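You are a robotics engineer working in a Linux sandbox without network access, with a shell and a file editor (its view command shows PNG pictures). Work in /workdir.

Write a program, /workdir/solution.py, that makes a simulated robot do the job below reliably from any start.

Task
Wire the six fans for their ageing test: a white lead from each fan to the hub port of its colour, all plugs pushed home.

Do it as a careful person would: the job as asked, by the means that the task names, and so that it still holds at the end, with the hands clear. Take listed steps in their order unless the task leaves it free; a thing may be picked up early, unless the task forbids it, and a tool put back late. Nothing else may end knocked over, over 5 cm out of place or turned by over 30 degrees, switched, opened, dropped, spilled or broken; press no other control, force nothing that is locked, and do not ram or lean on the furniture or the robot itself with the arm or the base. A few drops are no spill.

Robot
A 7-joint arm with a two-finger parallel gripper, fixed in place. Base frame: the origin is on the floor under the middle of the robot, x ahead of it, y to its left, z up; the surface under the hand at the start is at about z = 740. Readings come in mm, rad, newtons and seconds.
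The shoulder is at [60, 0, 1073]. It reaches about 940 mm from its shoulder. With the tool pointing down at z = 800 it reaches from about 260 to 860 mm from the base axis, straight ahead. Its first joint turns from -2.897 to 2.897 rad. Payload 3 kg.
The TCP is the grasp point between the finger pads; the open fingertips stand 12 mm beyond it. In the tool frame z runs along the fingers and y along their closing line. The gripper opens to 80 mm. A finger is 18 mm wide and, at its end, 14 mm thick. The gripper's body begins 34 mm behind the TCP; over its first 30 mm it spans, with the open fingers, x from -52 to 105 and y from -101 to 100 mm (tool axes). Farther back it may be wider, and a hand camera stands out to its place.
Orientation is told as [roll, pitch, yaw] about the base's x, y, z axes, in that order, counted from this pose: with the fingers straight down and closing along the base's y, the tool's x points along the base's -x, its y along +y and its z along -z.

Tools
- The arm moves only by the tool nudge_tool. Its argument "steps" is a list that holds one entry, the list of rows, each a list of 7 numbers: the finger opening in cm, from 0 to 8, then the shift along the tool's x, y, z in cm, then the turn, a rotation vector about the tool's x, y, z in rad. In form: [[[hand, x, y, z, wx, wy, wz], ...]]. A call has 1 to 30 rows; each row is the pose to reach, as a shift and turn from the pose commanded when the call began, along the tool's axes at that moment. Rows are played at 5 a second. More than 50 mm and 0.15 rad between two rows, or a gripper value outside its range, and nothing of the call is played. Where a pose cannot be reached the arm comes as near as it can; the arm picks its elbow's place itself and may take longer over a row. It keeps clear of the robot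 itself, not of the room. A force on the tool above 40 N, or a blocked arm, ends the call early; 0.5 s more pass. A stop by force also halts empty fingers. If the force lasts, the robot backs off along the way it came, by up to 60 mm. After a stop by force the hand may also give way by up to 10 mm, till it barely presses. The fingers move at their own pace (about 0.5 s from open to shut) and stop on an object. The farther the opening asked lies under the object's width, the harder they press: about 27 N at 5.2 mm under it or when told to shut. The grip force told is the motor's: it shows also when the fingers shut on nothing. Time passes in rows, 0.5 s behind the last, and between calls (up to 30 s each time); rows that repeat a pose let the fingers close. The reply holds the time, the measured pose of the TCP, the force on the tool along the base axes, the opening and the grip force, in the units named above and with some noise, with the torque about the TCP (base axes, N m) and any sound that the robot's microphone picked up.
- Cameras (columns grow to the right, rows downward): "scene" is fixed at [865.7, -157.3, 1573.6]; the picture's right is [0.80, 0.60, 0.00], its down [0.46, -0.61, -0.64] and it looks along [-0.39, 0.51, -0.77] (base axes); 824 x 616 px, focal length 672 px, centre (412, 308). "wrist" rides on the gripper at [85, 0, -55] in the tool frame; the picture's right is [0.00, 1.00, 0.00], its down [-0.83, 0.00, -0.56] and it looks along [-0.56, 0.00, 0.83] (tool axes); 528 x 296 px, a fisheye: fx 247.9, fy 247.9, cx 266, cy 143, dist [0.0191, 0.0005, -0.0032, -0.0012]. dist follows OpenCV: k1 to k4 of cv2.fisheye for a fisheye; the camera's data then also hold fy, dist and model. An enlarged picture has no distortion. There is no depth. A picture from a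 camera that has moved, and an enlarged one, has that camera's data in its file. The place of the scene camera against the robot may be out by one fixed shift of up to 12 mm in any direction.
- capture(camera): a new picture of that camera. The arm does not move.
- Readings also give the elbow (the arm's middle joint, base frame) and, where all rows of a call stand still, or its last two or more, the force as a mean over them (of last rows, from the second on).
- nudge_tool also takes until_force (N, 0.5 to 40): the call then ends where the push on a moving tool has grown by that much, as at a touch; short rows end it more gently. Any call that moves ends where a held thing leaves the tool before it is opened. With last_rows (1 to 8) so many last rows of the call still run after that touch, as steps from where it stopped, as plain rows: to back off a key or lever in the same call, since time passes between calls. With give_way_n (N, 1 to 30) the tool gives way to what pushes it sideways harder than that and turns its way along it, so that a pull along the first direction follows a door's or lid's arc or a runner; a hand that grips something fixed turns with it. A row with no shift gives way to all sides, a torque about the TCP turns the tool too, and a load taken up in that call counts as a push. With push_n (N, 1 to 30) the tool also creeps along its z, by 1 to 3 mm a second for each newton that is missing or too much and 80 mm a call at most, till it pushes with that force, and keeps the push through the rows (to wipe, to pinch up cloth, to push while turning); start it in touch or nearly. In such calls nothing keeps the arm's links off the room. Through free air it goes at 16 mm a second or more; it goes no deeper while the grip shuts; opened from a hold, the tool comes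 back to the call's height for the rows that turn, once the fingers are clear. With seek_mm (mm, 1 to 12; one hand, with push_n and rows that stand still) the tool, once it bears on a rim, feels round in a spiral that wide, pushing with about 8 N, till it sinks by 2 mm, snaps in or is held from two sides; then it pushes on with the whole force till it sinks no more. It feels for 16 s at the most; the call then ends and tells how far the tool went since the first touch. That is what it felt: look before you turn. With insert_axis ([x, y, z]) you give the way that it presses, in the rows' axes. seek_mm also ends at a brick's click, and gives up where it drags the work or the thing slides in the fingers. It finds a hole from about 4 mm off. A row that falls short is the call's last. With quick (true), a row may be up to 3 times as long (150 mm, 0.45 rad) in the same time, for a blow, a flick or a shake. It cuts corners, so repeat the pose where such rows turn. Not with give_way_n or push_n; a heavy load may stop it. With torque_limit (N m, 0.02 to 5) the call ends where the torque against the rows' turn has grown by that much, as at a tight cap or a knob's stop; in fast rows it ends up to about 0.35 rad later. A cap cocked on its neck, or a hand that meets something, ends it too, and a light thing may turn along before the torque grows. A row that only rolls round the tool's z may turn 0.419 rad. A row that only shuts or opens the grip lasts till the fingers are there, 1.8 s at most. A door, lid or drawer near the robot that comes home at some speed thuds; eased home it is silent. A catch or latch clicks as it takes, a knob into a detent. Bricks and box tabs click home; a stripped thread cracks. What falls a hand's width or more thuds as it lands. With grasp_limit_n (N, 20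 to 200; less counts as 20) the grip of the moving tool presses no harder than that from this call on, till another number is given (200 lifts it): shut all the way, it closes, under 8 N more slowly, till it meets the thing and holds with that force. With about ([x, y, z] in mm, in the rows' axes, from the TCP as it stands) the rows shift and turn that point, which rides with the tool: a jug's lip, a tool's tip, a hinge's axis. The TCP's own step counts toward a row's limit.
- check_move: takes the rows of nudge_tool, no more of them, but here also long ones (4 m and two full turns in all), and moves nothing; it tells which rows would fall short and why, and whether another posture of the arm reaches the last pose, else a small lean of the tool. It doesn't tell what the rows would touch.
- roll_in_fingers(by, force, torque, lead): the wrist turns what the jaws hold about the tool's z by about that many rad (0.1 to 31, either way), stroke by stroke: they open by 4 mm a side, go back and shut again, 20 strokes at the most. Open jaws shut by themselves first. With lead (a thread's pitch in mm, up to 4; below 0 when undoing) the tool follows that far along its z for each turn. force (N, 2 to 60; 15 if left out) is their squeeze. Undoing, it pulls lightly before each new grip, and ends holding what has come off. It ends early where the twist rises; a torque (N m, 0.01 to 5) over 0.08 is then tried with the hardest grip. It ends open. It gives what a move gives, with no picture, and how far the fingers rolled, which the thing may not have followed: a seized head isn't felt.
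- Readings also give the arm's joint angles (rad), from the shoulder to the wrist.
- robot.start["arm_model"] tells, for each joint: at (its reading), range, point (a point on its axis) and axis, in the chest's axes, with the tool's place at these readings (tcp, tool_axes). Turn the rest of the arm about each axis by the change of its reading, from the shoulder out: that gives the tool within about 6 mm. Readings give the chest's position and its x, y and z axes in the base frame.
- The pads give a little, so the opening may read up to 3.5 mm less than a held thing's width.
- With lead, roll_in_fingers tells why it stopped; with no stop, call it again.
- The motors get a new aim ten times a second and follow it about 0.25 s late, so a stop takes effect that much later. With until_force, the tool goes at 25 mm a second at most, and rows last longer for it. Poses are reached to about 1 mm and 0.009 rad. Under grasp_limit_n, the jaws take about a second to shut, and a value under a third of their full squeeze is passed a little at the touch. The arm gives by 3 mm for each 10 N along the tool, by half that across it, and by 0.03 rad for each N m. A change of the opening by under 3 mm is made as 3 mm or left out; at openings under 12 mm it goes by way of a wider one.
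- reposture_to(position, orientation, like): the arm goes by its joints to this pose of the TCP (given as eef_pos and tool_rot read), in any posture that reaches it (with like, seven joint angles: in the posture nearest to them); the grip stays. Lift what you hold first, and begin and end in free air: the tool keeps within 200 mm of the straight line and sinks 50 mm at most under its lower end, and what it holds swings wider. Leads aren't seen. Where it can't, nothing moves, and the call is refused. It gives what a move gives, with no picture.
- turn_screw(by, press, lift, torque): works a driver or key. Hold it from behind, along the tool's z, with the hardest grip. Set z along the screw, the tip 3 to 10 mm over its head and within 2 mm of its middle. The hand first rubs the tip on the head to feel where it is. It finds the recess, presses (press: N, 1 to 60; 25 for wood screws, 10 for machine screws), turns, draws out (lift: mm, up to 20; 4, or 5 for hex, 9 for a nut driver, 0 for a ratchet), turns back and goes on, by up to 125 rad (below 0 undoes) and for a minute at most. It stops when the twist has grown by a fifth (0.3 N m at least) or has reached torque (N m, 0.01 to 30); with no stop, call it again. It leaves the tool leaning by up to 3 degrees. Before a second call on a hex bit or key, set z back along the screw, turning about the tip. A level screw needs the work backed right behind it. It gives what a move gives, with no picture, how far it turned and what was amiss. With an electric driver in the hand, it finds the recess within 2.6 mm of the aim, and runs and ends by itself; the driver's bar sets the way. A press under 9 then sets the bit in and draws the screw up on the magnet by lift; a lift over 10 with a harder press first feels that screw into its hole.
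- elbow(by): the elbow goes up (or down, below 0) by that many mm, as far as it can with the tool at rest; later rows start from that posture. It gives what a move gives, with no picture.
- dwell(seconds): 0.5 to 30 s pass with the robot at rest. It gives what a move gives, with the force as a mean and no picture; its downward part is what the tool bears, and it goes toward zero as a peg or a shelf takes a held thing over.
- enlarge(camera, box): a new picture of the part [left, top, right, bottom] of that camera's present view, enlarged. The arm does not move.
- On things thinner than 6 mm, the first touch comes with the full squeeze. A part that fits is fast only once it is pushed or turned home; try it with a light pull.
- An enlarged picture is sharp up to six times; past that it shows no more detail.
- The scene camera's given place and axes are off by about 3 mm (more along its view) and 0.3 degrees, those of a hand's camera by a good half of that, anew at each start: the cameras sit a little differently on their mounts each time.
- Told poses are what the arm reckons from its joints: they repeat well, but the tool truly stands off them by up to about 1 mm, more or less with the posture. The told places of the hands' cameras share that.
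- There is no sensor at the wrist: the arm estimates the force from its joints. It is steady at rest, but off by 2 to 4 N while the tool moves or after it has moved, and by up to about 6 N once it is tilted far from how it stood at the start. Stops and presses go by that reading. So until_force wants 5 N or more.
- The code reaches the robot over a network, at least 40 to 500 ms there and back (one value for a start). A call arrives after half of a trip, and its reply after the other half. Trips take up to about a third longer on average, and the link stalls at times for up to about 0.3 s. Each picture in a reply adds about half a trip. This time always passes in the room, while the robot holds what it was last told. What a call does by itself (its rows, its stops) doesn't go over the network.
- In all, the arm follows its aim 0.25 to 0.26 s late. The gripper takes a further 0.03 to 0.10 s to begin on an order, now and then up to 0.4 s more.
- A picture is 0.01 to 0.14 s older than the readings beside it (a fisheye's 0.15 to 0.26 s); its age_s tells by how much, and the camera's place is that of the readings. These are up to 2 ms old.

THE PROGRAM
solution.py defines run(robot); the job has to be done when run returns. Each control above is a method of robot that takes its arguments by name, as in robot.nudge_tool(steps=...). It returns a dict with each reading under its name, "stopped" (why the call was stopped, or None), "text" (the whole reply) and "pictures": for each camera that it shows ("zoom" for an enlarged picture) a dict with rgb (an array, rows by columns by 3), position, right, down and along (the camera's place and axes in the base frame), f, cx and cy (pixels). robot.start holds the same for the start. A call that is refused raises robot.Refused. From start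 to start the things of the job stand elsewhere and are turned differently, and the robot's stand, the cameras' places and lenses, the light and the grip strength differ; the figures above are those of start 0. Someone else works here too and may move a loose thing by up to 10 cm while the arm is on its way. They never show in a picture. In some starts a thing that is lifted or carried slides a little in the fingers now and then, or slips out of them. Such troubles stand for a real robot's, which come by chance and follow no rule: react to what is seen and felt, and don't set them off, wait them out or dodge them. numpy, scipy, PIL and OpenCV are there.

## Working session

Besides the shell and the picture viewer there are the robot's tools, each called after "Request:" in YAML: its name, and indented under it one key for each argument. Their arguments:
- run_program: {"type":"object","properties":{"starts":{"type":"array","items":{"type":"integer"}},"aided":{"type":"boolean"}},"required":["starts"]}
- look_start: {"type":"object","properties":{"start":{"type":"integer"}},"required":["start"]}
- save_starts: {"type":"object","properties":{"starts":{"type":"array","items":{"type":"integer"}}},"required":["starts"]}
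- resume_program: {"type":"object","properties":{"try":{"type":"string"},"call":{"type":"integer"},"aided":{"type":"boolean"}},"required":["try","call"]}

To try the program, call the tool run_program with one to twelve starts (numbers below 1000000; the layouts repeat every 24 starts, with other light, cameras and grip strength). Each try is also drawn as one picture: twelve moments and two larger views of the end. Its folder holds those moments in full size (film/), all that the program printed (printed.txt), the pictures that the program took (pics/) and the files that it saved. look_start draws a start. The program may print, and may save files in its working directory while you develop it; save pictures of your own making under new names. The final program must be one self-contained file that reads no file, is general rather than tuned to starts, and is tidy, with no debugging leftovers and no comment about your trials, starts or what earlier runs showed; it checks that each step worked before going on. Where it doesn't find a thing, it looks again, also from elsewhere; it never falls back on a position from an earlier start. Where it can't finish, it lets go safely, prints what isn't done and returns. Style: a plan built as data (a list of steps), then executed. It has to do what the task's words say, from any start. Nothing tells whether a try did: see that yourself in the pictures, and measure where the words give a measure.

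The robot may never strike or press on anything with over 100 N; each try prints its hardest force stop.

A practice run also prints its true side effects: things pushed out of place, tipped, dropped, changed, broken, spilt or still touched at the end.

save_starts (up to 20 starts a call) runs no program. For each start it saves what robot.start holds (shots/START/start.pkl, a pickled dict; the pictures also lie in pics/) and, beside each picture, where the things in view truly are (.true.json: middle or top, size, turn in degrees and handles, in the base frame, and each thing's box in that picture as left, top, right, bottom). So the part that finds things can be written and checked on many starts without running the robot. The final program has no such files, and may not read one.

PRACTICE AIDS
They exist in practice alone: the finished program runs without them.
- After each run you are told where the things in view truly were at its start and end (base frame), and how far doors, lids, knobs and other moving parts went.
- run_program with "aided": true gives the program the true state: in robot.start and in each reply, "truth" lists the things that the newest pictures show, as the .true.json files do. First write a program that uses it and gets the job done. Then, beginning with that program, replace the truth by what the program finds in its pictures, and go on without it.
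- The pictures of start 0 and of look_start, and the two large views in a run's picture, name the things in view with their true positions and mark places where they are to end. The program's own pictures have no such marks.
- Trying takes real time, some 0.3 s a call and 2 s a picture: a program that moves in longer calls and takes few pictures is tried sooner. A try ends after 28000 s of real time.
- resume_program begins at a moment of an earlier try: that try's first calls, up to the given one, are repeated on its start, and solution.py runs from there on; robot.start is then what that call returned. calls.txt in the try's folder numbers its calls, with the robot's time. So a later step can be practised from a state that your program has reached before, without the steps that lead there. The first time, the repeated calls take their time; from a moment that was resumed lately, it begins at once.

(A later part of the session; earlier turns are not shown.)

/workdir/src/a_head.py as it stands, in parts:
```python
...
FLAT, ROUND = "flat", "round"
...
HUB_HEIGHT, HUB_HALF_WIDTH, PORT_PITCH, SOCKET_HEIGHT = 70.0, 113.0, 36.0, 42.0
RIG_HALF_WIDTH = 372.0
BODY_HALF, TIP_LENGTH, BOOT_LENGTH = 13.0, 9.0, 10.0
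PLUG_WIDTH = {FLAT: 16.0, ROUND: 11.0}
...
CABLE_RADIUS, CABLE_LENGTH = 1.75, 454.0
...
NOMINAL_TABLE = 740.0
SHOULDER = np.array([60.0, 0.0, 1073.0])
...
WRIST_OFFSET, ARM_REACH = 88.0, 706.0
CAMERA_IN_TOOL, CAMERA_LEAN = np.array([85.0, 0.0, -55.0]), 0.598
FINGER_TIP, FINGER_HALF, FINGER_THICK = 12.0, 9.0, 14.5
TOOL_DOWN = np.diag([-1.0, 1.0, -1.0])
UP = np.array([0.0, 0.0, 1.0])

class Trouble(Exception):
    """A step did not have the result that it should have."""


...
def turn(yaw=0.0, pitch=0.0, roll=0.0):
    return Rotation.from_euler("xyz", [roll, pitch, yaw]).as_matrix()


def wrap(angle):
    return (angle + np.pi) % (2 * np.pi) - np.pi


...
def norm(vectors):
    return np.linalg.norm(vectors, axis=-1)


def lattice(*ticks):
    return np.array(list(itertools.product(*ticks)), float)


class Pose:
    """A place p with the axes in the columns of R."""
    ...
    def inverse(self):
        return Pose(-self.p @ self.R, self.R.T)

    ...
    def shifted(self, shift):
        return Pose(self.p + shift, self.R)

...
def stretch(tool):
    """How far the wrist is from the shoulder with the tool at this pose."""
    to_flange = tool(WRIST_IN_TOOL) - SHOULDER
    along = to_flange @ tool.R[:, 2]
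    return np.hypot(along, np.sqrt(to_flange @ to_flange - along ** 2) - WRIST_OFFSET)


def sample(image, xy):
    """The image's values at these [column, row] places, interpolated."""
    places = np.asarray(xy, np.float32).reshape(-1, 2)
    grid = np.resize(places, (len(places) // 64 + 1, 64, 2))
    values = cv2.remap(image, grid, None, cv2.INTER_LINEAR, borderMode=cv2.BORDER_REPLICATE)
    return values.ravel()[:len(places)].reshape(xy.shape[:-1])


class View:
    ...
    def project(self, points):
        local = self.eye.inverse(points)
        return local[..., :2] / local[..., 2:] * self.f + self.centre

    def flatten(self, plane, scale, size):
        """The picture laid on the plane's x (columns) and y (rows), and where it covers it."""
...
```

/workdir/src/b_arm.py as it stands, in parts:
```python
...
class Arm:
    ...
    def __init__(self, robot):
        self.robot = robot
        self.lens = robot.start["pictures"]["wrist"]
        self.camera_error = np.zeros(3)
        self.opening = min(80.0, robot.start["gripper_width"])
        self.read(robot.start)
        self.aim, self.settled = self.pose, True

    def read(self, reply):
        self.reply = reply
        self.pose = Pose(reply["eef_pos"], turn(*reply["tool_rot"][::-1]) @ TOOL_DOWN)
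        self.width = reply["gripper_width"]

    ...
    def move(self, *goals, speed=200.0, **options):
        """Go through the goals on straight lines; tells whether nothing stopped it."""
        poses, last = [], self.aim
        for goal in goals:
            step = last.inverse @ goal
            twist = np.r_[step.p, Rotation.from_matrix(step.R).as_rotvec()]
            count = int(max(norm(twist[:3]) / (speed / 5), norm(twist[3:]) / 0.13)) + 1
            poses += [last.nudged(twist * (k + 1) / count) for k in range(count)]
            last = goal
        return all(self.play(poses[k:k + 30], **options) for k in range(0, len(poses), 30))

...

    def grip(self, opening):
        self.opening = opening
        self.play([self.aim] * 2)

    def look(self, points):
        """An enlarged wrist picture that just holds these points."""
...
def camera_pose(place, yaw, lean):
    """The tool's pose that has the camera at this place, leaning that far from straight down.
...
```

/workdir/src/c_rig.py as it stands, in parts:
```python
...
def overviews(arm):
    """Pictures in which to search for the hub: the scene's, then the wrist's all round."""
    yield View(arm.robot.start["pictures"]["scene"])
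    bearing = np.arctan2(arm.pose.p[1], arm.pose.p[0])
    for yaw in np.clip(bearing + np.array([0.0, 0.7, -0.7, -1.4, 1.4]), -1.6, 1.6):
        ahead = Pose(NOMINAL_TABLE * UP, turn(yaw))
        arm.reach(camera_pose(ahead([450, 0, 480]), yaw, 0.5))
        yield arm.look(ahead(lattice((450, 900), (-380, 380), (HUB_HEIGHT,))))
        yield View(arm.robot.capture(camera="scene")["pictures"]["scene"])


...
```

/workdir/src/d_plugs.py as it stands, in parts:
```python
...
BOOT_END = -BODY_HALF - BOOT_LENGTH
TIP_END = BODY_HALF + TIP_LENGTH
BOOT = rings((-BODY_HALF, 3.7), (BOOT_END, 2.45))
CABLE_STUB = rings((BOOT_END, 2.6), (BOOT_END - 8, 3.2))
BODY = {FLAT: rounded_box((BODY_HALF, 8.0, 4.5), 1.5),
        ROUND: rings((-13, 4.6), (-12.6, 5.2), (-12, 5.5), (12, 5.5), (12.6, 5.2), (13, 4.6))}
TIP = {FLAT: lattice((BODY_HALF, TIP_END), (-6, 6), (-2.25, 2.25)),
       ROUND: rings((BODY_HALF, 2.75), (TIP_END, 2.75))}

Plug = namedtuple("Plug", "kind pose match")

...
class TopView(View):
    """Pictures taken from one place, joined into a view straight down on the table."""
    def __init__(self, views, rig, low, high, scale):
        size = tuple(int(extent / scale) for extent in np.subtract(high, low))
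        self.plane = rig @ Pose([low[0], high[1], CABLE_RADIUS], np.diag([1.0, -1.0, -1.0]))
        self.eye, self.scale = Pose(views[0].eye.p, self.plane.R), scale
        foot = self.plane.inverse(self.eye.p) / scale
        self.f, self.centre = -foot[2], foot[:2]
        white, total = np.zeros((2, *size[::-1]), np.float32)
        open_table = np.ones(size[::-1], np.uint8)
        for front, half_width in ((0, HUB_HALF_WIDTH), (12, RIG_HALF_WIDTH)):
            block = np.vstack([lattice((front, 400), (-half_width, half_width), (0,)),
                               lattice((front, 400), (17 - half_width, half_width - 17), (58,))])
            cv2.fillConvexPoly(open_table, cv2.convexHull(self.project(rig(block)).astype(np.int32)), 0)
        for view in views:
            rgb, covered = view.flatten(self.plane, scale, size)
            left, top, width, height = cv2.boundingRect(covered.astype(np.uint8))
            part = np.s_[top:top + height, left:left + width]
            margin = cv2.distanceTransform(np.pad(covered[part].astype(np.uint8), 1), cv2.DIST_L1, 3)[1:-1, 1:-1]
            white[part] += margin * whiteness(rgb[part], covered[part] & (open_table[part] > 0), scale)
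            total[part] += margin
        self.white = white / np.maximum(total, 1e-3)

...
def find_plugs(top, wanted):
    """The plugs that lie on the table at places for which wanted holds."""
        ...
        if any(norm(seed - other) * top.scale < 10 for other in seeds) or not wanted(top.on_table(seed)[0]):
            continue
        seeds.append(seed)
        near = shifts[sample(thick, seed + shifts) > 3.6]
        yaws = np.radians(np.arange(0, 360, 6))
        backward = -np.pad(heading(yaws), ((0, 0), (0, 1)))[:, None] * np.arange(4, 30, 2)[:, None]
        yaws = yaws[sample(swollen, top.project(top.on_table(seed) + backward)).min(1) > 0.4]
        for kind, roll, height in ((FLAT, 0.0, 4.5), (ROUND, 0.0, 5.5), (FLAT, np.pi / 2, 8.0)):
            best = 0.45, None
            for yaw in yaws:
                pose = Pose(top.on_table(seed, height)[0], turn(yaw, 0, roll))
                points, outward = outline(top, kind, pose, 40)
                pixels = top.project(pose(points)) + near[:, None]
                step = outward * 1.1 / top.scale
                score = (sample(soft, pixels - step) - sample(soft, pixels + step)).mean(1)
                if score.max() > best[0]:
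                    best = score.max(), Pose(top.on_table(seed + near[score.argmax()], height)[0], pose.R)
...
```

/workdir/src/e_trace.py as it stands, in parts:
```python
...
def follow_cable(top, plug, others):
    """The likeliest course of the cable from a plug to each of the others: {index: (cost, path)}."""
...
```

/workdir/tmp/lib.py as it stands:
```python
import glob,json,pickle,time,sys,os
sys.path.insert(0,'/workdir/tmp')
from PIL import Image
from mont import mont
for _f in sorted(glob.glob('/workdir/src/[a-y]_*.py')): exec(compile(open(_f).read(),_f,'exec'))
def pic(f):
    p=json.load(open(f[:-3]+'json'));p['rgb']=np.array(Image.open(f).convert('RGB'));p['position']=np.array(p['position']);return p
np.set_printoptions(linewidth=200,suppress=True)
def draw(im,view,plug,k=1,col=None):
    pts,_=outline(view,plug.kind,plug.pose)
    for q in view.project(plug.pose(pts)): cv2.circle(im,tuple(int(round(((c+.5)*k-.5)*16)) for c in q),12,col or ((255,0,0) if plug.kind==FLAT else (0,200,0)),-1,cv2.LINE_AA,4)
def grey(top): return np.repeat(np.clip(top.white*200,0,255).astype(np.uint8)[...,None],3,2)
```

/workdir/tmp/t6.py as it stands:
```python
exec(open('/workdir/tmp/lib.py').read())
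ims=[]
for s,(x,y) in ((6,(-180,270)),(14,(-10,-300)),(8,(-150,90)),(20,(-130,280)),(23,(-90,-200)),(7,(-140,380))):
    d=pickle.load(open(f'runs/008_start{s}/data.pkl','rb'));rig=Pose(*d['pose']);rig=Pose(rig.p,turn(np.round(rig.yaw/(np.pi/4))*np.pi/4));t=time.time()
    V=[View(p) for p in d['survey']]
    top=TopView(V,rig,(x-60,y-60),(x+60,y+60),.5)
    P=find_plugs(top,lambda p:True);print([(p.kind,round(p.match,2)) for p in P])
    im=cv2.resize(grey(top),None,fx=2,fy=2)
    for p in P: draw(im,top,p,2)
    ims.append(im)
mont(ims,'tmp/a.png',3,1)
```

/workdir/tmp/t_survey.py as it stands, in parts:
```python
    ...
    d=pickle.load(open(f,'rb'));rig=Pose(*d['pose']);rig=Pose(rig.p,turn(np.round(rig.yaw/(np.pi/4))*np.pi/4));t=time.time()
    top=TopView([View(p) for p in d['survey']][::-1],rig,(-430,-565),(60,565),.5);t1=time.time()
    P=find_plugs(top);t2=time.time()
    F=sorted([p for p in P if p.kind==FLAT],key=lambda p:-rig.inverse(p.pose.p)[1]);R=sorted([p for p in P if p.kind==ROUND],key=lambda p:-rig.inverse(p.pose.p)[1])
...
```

View /workdir/tmp/a.png

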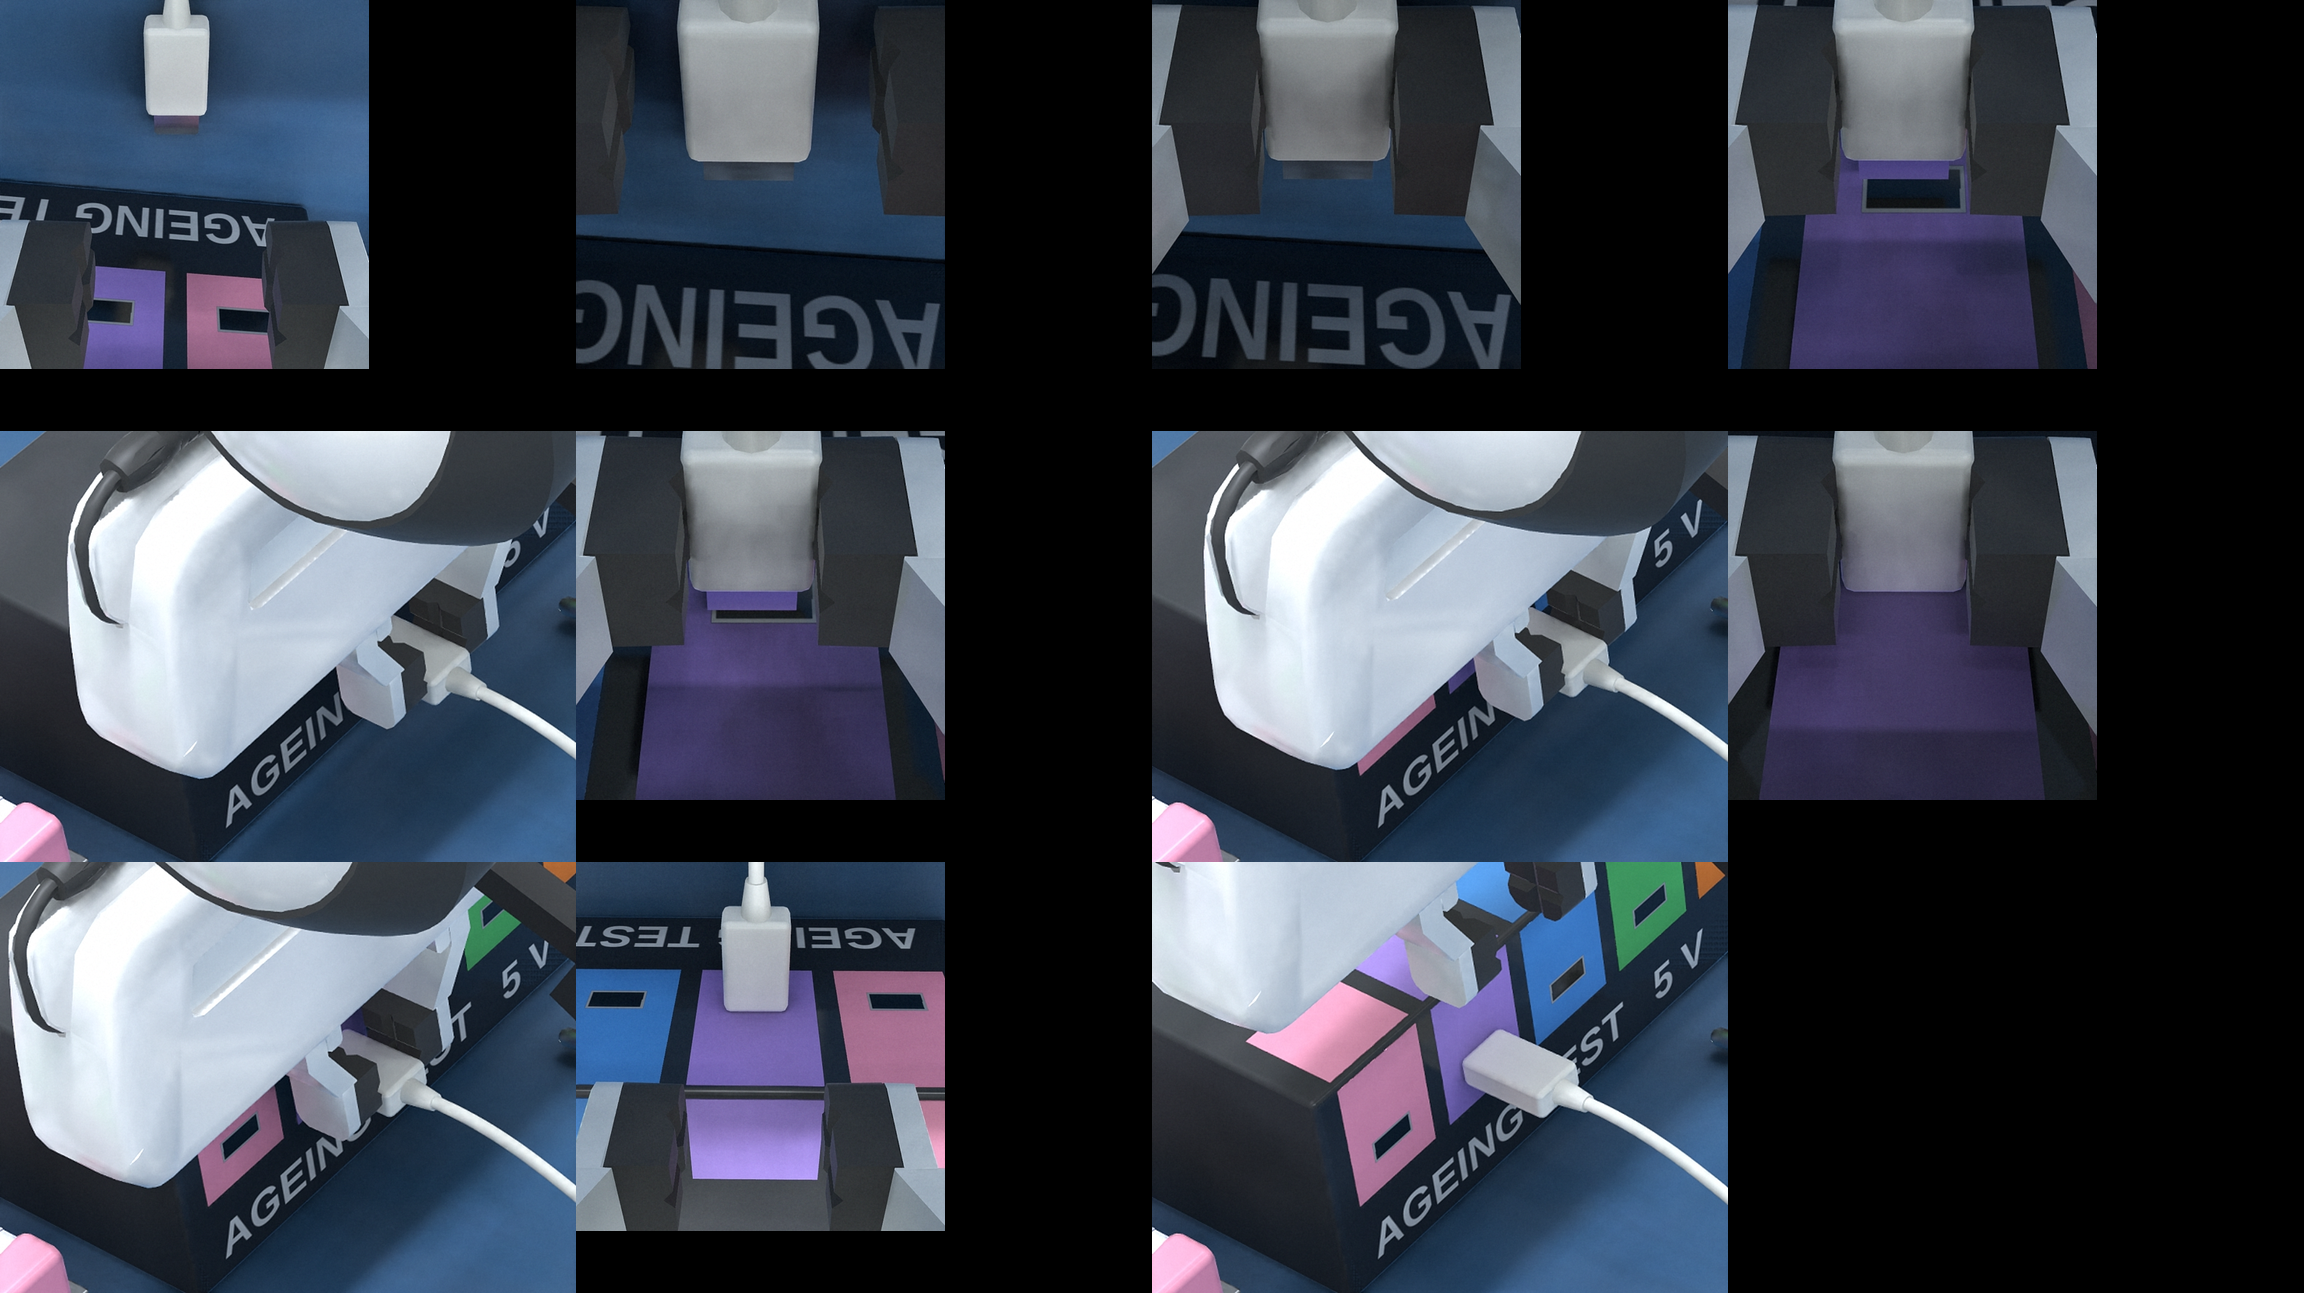

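```bash
cd /workdir && python - <<'EOF'
s=open('src/d_plugs.py').read()
s=s.replace('''            rgb, covered = view.flatten(self.plane, scale, size)
            left,''','''            rgb, covered = view.flatten(self.plane, scale, size)
            if not covered.any():
                continue
            left,''')
open('src/d_plugs.py','w').write(s)
EOF
rm tmp/a.png; python tmp/t6.py
```

```text
[('flat', np.float32(0.67))]
[('round', np.float32(0.83))]
[('flat', np.float32(0.97)), ('flat', np.float32(0.76)), ('round', np.float32(0.73))]
[('round', np.float32(0.87))]
[('round', np.float32(0.85)), ('flat', np.float32(0.83))]
[('flat', np.float32(0.9))]
```

View /workdir/tmp/a.png

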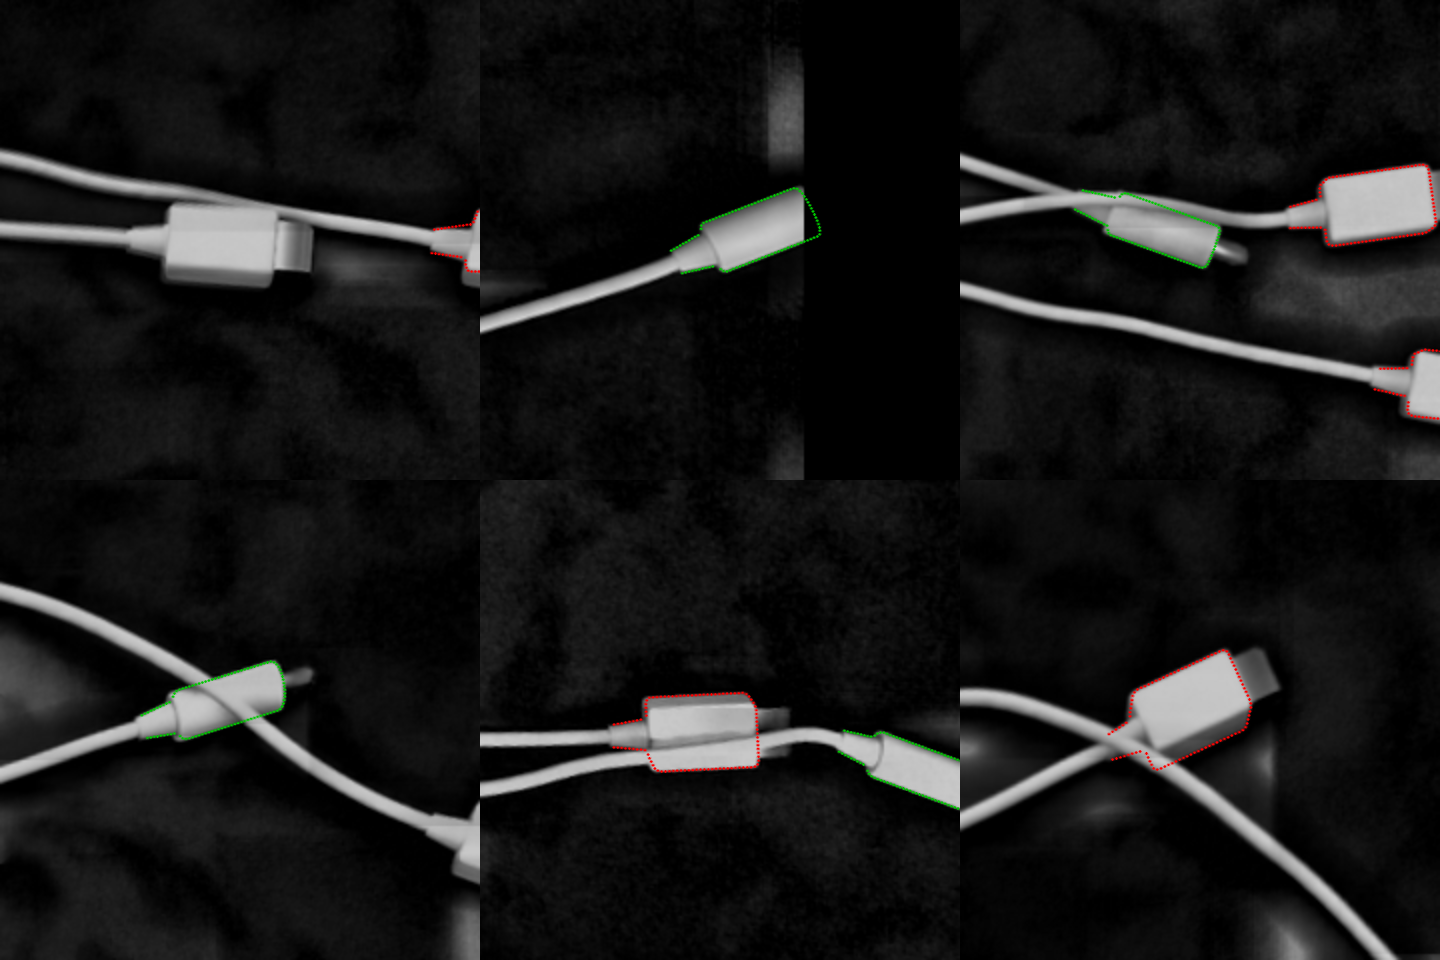

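```bash
cd /workdir && sed -i 's/best = 0.45, None/best = 0.3, None/' src/d_plugs.py && python tmp/t6.py && sed -i 's/P=find_plugs(top)/P=find_plugs(top,lambda p:rig.inverse(p)[0]>-340 and abs(rig.inverse(p)[1])<550)/; s/(-430,-565),(60,565)/(-430,-600),(80,600)/' tmp/t_survey.py && python tmp/t_survey.py
```

```text
[('flat', np.float32(0.96)), ('flat', np.float32(0.67))]
[('round', np.float32(0.83))]
[('flat', np.float32(0.97)), ('flat', np.float32(0.76)), ('round', np.float32(0.73))]
[('round', np.float32(0.87)), ('flat', np.float32(0.58))]
[('round', np.float32(0.85)), ('flat', np.float32(0.83))]
[('flat', np.float32(0.9))]
0/ 6 7 [0.54 0.86 0.89] cost [3. 3. 4. 4. 9. 3.] marg [77. 77. 76. 18. 71. 77.] len [456, 456, 456, 456, 428, 456] d [84, 84, 104, 93, 83, 84] [1.1 1.5 4.1 0.7] 1.0 [0.8 0.6 2. ]
10 6 6 [0.97 0.97 0.98] cost [4. 4. 5. 6. 5. 5.] marg [150.   6.   6.  40.  27.  27.] len [456, 456, 456, 456, 456, 456] d [84, 84, 84, 84, 85, 84] [1.  0.5 2.1 1.1] 1.0 [0.7 0.5 2.1]
14 6 6 [0.8  0.87 0.9 ] cost [4. 7. 6. 3. 4. 5.] marg [149.  91.  17.  17. 100. 100.] len [452, 456, 452, 456, 452, 452] d [84, 84, 84, 84, 84, 84] [1.9 0.9 1.6 0.7] 1.0 [0.7 0.5 2.1]
20 6 6 [0.82 0.83 0.85] cost [4. 5. 3. 3. 3. 4.] marg [ 27.  27.   5.   5. 152. 151.] len [456, 456, 456, 456, 456, 456] d [84, 84, 83, 84, 84, 84] [1.3 1.5 1.7 0.3] 1.0 [0.7 0.6 2.1]
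22 6 6 [0.89 0.94 0.95] cost [3. 4. 3. 4. 3. 2.] marg [105.   8.   8.  89. 153. 154.] len [452, 452, 452, 456, 452, 452] d [82, 84, 84, 84, 84, 85] [2.6 2.9 1.6 0.5] 1.0 [0.7 0.6 2. ]
23 6 6 [0.82 0.85 0.88] cost [ 2.  3. 13.  5. 10.  3.] marg [145.  57.  89.  57. 136. 144.] len [452, 460, 460, 456, 460, 460] d [84, 84, 84, 84, 84, 85] [1.8 2.3 0.8 0.6] 1.0 [0.7 0.7 2.1]
3/ 6 6 [0.88 0.92 0.93] cost [4. 4. 3. 3. 3. 3.] marg [  5.   5. 107. 107. 153. 153.] len [460, 456, 456, 456, 456, 452] d [85, 84, 84, 84, 84, 84] [1.4 2.9 1.6 1.2] 1.0 [0.7 0.5 2.1]
5/ 6 6 [0.94 0.95 0.95] cost [2. 4. 4. 5. 5. 9.] marg [108.   7.   7. 146. 146. 146.] len [456, 456, 456, 460, 456, 456] d [84, 93, 88, 85, 85, 85] [1.7 2.5 0.6 0.9] 1.0 [0.7 0.7 2.1]
6/ 6 6 [0.9  0.94 0.95] cost [4. 6. 3. 4. 6. 5.] marg [ 22.  22. 100. 105. 100. 148.] len [444, 452, 456, 456, 436, 460] d [84, 84, 84, 84, 84, 84] [1.2 2.1 2.3 1.3] 1.0 [0.6 0.6 2.2]
7/ 6 6 [0.85 0.89 0.94] cost [4. 5. 4. 4. 2. 4.] marg [ 12.  12.  22.  22.  98. 106.] len [456, 452, 456, 456, 456, 456] d [84, 84, 84, 84, 84, 85] [2.8 2.8 2.2 0.5] 1.0 [0.8 0.7 1.9]
8/ 6 6 [0.75 0.94 0.94] cost [ 3.  4.  5.  4.  3. 18.] marg [ 50.  50.   5.   5. 139. 137.] len [452, 452, 456, 456, 456, 456] d [83, 84, 84, 84, 84, 84] [1.8 3.  2.4 0.9] 1.0 [0.7 0.6 2. ]
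9/ 6 6 [0.93 0.94 0.95] cost [3. 4. 3. 3. 3. 2.] marg [153.  56.  56. 153. 153. 153.] len [452, 456, 456, 456, 456, 452] d [84, 83, 97, 84, 84, 84] [2.7 1.7 2.7 0.6] 1.0 [0.7 0.6 2.1]
```

```bash
cd /workdir && sed -i 's/^Plug = namedtuple("Plug", "kind pose match")/Plug = namedtuple("Plug", "kind pose match socket", defaults=[None])/' src/d_plugs.py && cat > src/f_bench.py <<'EOF'

# ---------------------------------------------------------------- keeping track of the leads

Lead = namedtuple("Lead", "plugs path certainty")


def displacement(plug, other):
    ends = [[TIP_END, 0, 0], [BOOT_END, 0, 0]]
    return norm(plug.pose(ends) - other.pose(ends)).mean()


class Bench:
    """Where the plugs are and which two belong to one lead, from all the looks so far."""

    def __init__(self, arm, rig):
        self.arm, self.rig = arm, rig
        self.plugs = {FLAT: [], ROUND: []}
        self.doubt = np.zeros((0, 0))
        self.leads, self.top = [], None
        self.viewpoints = itertools.cycle([(-220, 0, 500), (-240, 70, 490), (-230, -70, 490)])

    @property
    def seated(self):
        return {plug.socket: plug for plugs in self.plugs.values() for plug in plugs if plug.socket}

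    def replace(self, old, new):
        self.plugs[old.kind] = [new if plug is old else plug for plug in self.plugs[old.kind]]
        return new

    def loose_plugs(self, top):
        seated = [top.project(plug.pose([-5, 0, 0])) for plug in self.seated.values()]

        def on_open_table(place):
            x, y, _ = self.rig.pose.inverse(place)
            return (x > -TABLE_DEPTH and abs(y) < SURVEY_HALF_WIDTH - 40
                    and all(norm(top.project(place) - pixel) * top.scale > 15 for pixel in seated))

        return find_plugs(top, on_open_table)

    def survey(self):
        """Look over the whole table, follow each cable and weigh that with the earlier looks."""
        rig = self.rig.pose
        self.arm.travel(camera_pose(rig(next(self.viewpoints)), rig.yaw, 0.3))
        views = [self.arm.look(rig(lattice((x - 120, x + 120), (y - 150, y + 150), (0,))))
                 for x in (-310, -75) for y in (-435, -145, 145, 435)]
        top = self.top = TopView(views, rig, (-440, -SURVEY_HALF_WIDTH), (90, SURVEY_HALF_WIDTH), 0.5)
        seen = list(self.seated.values()) + self.loose_plugs(top)
        plugs = {kind: [plug for plug in seen if plug.kind == kind][:len(self.rig.circuits)]
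                 for kind in (FLAT, ROUND)}
        doubt, paths = np.full((len(plugs[FLAT]), len(plugs[ROUND])), UNTRACED), {}
        for row, plug in enumerate(plugs[FLAT]):
            for column, (cost, path) in follow_cable(top, plug, plugs[ROUND]).items():
                if cost < UNTRACED:
                    doubt[row, column], paths[row, column] = cost, path
        if self.doubt.size and doubt.size:
            flats, rounds = (np.array([[min(displacement(plug, old) / 4, 20) for old in self.plugs[kind]]
                                       for plug in plugs[kind]]) for kind in (FLAT, ROUND))
            earlier = (flats[:, None, :, None] + self.doubt + rounds[:, None]).min((2, 3))
            doubt += 0.7 * np.minimum(earlier, UNTRACED)
        self.plugs, self.doubt, self.leads = plugs, doubt, []
        square = np.pad(doubt, [(0, len(self.rig.circuits) - size) for size in doubt.shape],
                        constant_values=UNTRACED)
        pairs = linear_sum_assignment(square)
        for row, column in zip(*pairs):
            if row < len(plugs[FLAT]) and column < len(plugs[ROUND]):
                without = square.copy()
                without[row, column] = np.inf
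                certainty = without[linear_sum_assignment(without)].sum() - square[pairs].sum()
                self.leads.append(Lead({FLAT: plugs[FLAT][row], ROUND: plugs[ROUND][column]},
                                       paths.get((row, column), np.empty((0, 3))), certainty))

    def look_down_on(self, place):
        rig = self.rig.pose
        self.arm.travel(camera_pose(place + rig.R @ [-15, 0, 180], rig.yaw, CAMERA_LEAN - 0.05))
        view = self.arm.look(place + lattice((-55, 55), (-55, 55), (0,)) @ rig.R.T)
        middle = rig.inverse(place)[:2]
        return TopView([view], rig, middle - 55, middle + 55, 0.25)

    def obstacles(self):
        """Blocks that stand for the rig and the plugs in it: low and high corners in the rig's frame."""
        blocks = [(0, 90, 0, HUB_HALF_WIDTH, HUB_HEIGHT), (14, 200, 0, RIG_HALF_WIDTH, 5),
                  (60, 200, 0, RIG_HALF_WIDTH, 75)]
        for circuit in self.rig.circuits:
            y = self.rig.pose.inverse(circuit[ROUND].pose.p)[1]
            blocks += [(0, 100, y, 20, 56), (20, 100, y, 32, 66)]
        for socket in self.seated:
            y = self.rig.pose.inverse(socket.pose.p)[1]
            blocks += [(-2 * BODY_HALF, 0, y, 8, SOCKET_HEIGHT + 5),
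                       (BOOT_END - BODY_HALF, 0, y, 4, SOCKET_HEIGHT + 2)]
        return (np.array([(front, y - half, 0) for front, _, y, half, _ in blocks]),
                np.array([(back, y + half, height) for _, back, y, half, height in blocks]))

EOF
cat > src/g_grip.py <<'EOF'

# ---------------------------------------------------------------- choosing a grip

Grip = namedtuple("Grip", "tool opening held")

HAND = np.vstack([lattice((-19, 0, 19), np.arange(-100, 101, 10), (-34,)),
                  lattice((-23, 23), np.arange(-100, 101, 20), (-60,)),
                  lattice((-52, -41, -30), (-16, 0, 16), (-44,)),
                  lattice((75, 92, 110), (-15, 0, 15), (-49,))])


def clearance(bench, tool, opening):
    """The gap between the gripper and the nearest part of the rig."""
    finger = np.vstack([lattice((-FINGER_HALF, FINGER_HALF), (0, FINGER_THICK), (FINGER_TIP, -6)),
                        lattice((-10.5, 10.5), (0, 13, 27), (-23,))]) + [0, opening / 2, 0]
    points = (bench.rig.pose.inverse @ tool)(np.vstack([HAND, finger, finger * [1, -1, 1]]))[:, None]
    low, high = bench.obstacles()
    return norm(points - np.clip(points, low, high)).min()


def clutter_round(top, parts):
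    """Where the top view shows white things other than these convex parts."""
    own = np.zeros(top.white.shape, np.uint8)
    for part in parts:
        cv2.fillConvexPoly(own, cv2.convexHull(top.project(part).round().astype(np.int32)), 1)
    beside = cv2.distanceTransform(1 - own, cv2.DIST_L2, 3) * top.scale > 1.5
    return ((top.white > 0.5) & beside).astype(np.float32)


def fingers_free(top, clutter, spot, opening):
    """Whether the open fingers can come down and shut at this pose with nothing else in their way."""
    reach = opening / 2 + FINGER_THICK + 1
    zone = np.mgrid[-10:10.1, -reach:reach, 0:1].reshape(3, -1).T
    return sample(clutter, top.project(spot(zone))).sum() < 5


def tool_over(spot, tilt, floor):
    """The tool that leans back by tilt, with its axis through the spot and its fingertips down to floor."""
    axes = turn(spot.yaw, -tilt) @ TOOL_DOWN
    height = floor + FINGER_TIP * np.cos(tilt) + FINGER_HALF * abs(np.sin(tilt))
    return Pose(spot.p + axes[:, 2] * (height - spot.p[2]) / axes[2, 2], axes)


def seat_for(socket, held):
    """The pose that a plug held like this has when it is home, rolled if the arm needs it; or None."""
    for roll in (0, 0.08, -0.08, 0.16, -0.16, 0.24, -0.24, 0.3, -0.3) if socket.kind == ROUND else (0,):
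        seat = socket.pose @ Pose([-BODY_HALF, 0, 0], turn(roll=roll))
        if stretch(seat @ held.inverse) < ARM_REACH - 6:
            return seat
    return None


def within_reach(tool):
    facing = np.arctan2(-tool.R[1, 0], -tool.R[0, 0]) - np.arctan2(tool.p[1], tool.p[0] - SHOULDER[0])
    return stretch(tool) < ARM_REACH and abs(wrap(facing - WRIST_MIDDLE)) < WRIST_RANGE


def plug_grips(bench, top, plug, floor):
    """The grips on a lying plug that have room, best first; from a cable's height up, cables are no hindrance."""
    parts = BODY[plug.kind], TIP[plug.kind], BOOT, CABLE_STUB
    clutter = clutter_round(top, [plug.pose(part) for part in parts])
    width = np.ptp((BODY[plug.kind] @ plug.pose.R.T @ turn(plug.pose.yaw))[:, 1])
    options = lattice((0.1, 0.2, 0.3, 0.38), (0, 0.17, -0.17, 0.34, -0.34), (0, 3, -3, -6), (6, 3), (0, 3, -3))
    costs = abs(options - [0, 0, 0, 6, 0]) @ [10, 14, 0.4, 0.3, 0.5]
    for tilt, skew, along, play, aside in options[np.argsort(costs)]:
        opening = width + 2 * (play + FINGER_HALF * abs(skew))
        spot = Pose(plug.pose([along - 3, 0, 0]), turn(plug.pose.yaw + skew)) @ Pose([0, aside, 0])
        if play - abs(aside) < 3 or not (floor > 2 * CABLE_RADIUS or fingers_free(top, clutter, spot, opening)):
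            continue
        tool = tool_over(spot, tilt, bench.rig.pose.p[2] + floor)
        if within_reach(tool) and clearance(bench, tool, opening) > 3:
            yield Grip(tool, opening, tool.inverse @ spot @ Pose([3 - along, 0, 0]))


def cable_grips(bench, top, path, first, last):
    """Grips with room on a cable between two points of its path, each with the point's index."""
    tube = lattice(*[(-CABLE_RADIUS, CABLE_RADIUS)] * 2, (0,))
    for index in range(max(first, 3), min(last, len(path) - 3)):
        own = [np.vstack([path[k] + tube, path[k + 1] + tube])
               for k in range(max(index - 6, 0), min(index + 6, len(path) - 1))]
        ahead = path[index - 2] - path[index + 2]
        spot = Pose(path[index], turn(np.arctan2(ahead[1], ahead[0])))
        if fingers_free(top, clutter_round(top, own), spot, CABLE_OPENING):
            for facing, tilt in itertools.product((0, np.pi), (0.0, 0.15, 0.3)):
                tool = tool_over(spot @ Pose(R=turn(facing)), tilt, bench.rig.pose.p[2])
                if within_reach(tool) and clearance(bench, tool, CABLE_OPENING) > 4:
                    yield index, Grip(tool, CABLE_OPENING, tool.inverse @ spot)
                    break

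EOF
python - <<'EOF'
s=open('src/a_head.py').read()
s=s.replace('''RIG_HALF_WIDTH = 372.0
''','''RIG_HALF_WIDTH, TABLE_DEPTH = 372.0, 340.0
''')
s=s.replace('''CAMERA_IN_TOOL, CAM''','''WRIST_MIDDLE, WRIST_RANGE = 0.785, 2.65
CAMERA_IN_TOOL, CAM''')
s=s.replace('''

class Trouble''','''
# The work.
SURVEY_HALF_WIDTH, UNTRACED = 600.0, 60.0
CARRY_HEIGHT, TRAVEL_HEIGHT, CABLE_OPENING = 62.0, 105.0, 14.0


class Trouble''')
open('src/a_head.py','w').write(s)
s=open('src/b_arm.py').read()
s=s.replace('''    def grip(self''','''    def travel(self, goal):
        """Go to the goal above everything on the table, turning the wrist the way it has room."""
        high = [pose.shifted(max(self.table + TRAVEL_HEIGHT - pose.p[2], 0) * UP) for pose in (self.aim, goal)]
        self.reach(high[0], halfway(*high), high[1], goal)

    def grip(self''')
s=s.replace('''        self.camera_error = np.zeros(3)
''','''        self.camera_error, self.table = np.zeros(3), NOMINAL_TABLE
''')
s=s.replace('''            count = int(max(norm(twist[:3]) / (speed / 5), norm(twist[3:]) / 0.13)) + 1
''','''            count = int(max(norm(twist[:3]) / (speed / 5), norm(twist[3:]) / 0.13) + 0.999)
''')
open('src/b_arm.py','w').write(s)
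s=open('src/a_head.py').read()
s=s.replace('''def sample(''','''def bearing(point):
    return np.arctan2(point[1] - SHOULDER[1], point[0] - SHOULDER[0])


def wrist_turn(tool):
    """How far the last joint is from the middle of its range with the tool at this pose."""
    return wrap(tool.yaw + np.pi - bearing(tool.p) - WRIST_MIDDLE)


def within_reach(tool):
    return stretch(tool) < ARM_REACH and abs(wrist_turn(tool)) < WRIST_RANGE


def halfway(start, end):
    """The pose between two poses of the tool, on the way that keeps the last joint in its range."""
    swing = wrist_turn(end) - wrist_turn(start) + bearing(end.p) - bearing(start.p)
    rest = Rotation.from_matrix((turn(swing) @ start.R).T @ end.R).as_rotvec()
    return Pose((start.p + end.p) / 2, turn(swing / 2) @ start.R @ Rotation.from_rotvec(rest / 2).as_matrix())


def sample(''')
open('src/a_head.py','w').write(s)
s=open('src/g_grip.py').read()
i=s.index('def within_reach');j=s.index('def plug_grips')
open('src/g_grip.py','w').write(s[:i]+s[j:])
s=open('src/c_rig.py').read()
s=s.replace('''    bearing = np.arctan2(arm.pose.p[1], arm.pose.p[0])
    for yaw in np.clip(bearing + ''','''    for yaw in np.clip(bearing(arm.pose.p) + ''')
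open('src/c_rig.py','w').write(s)
EOF
```

```text
(no output)
```

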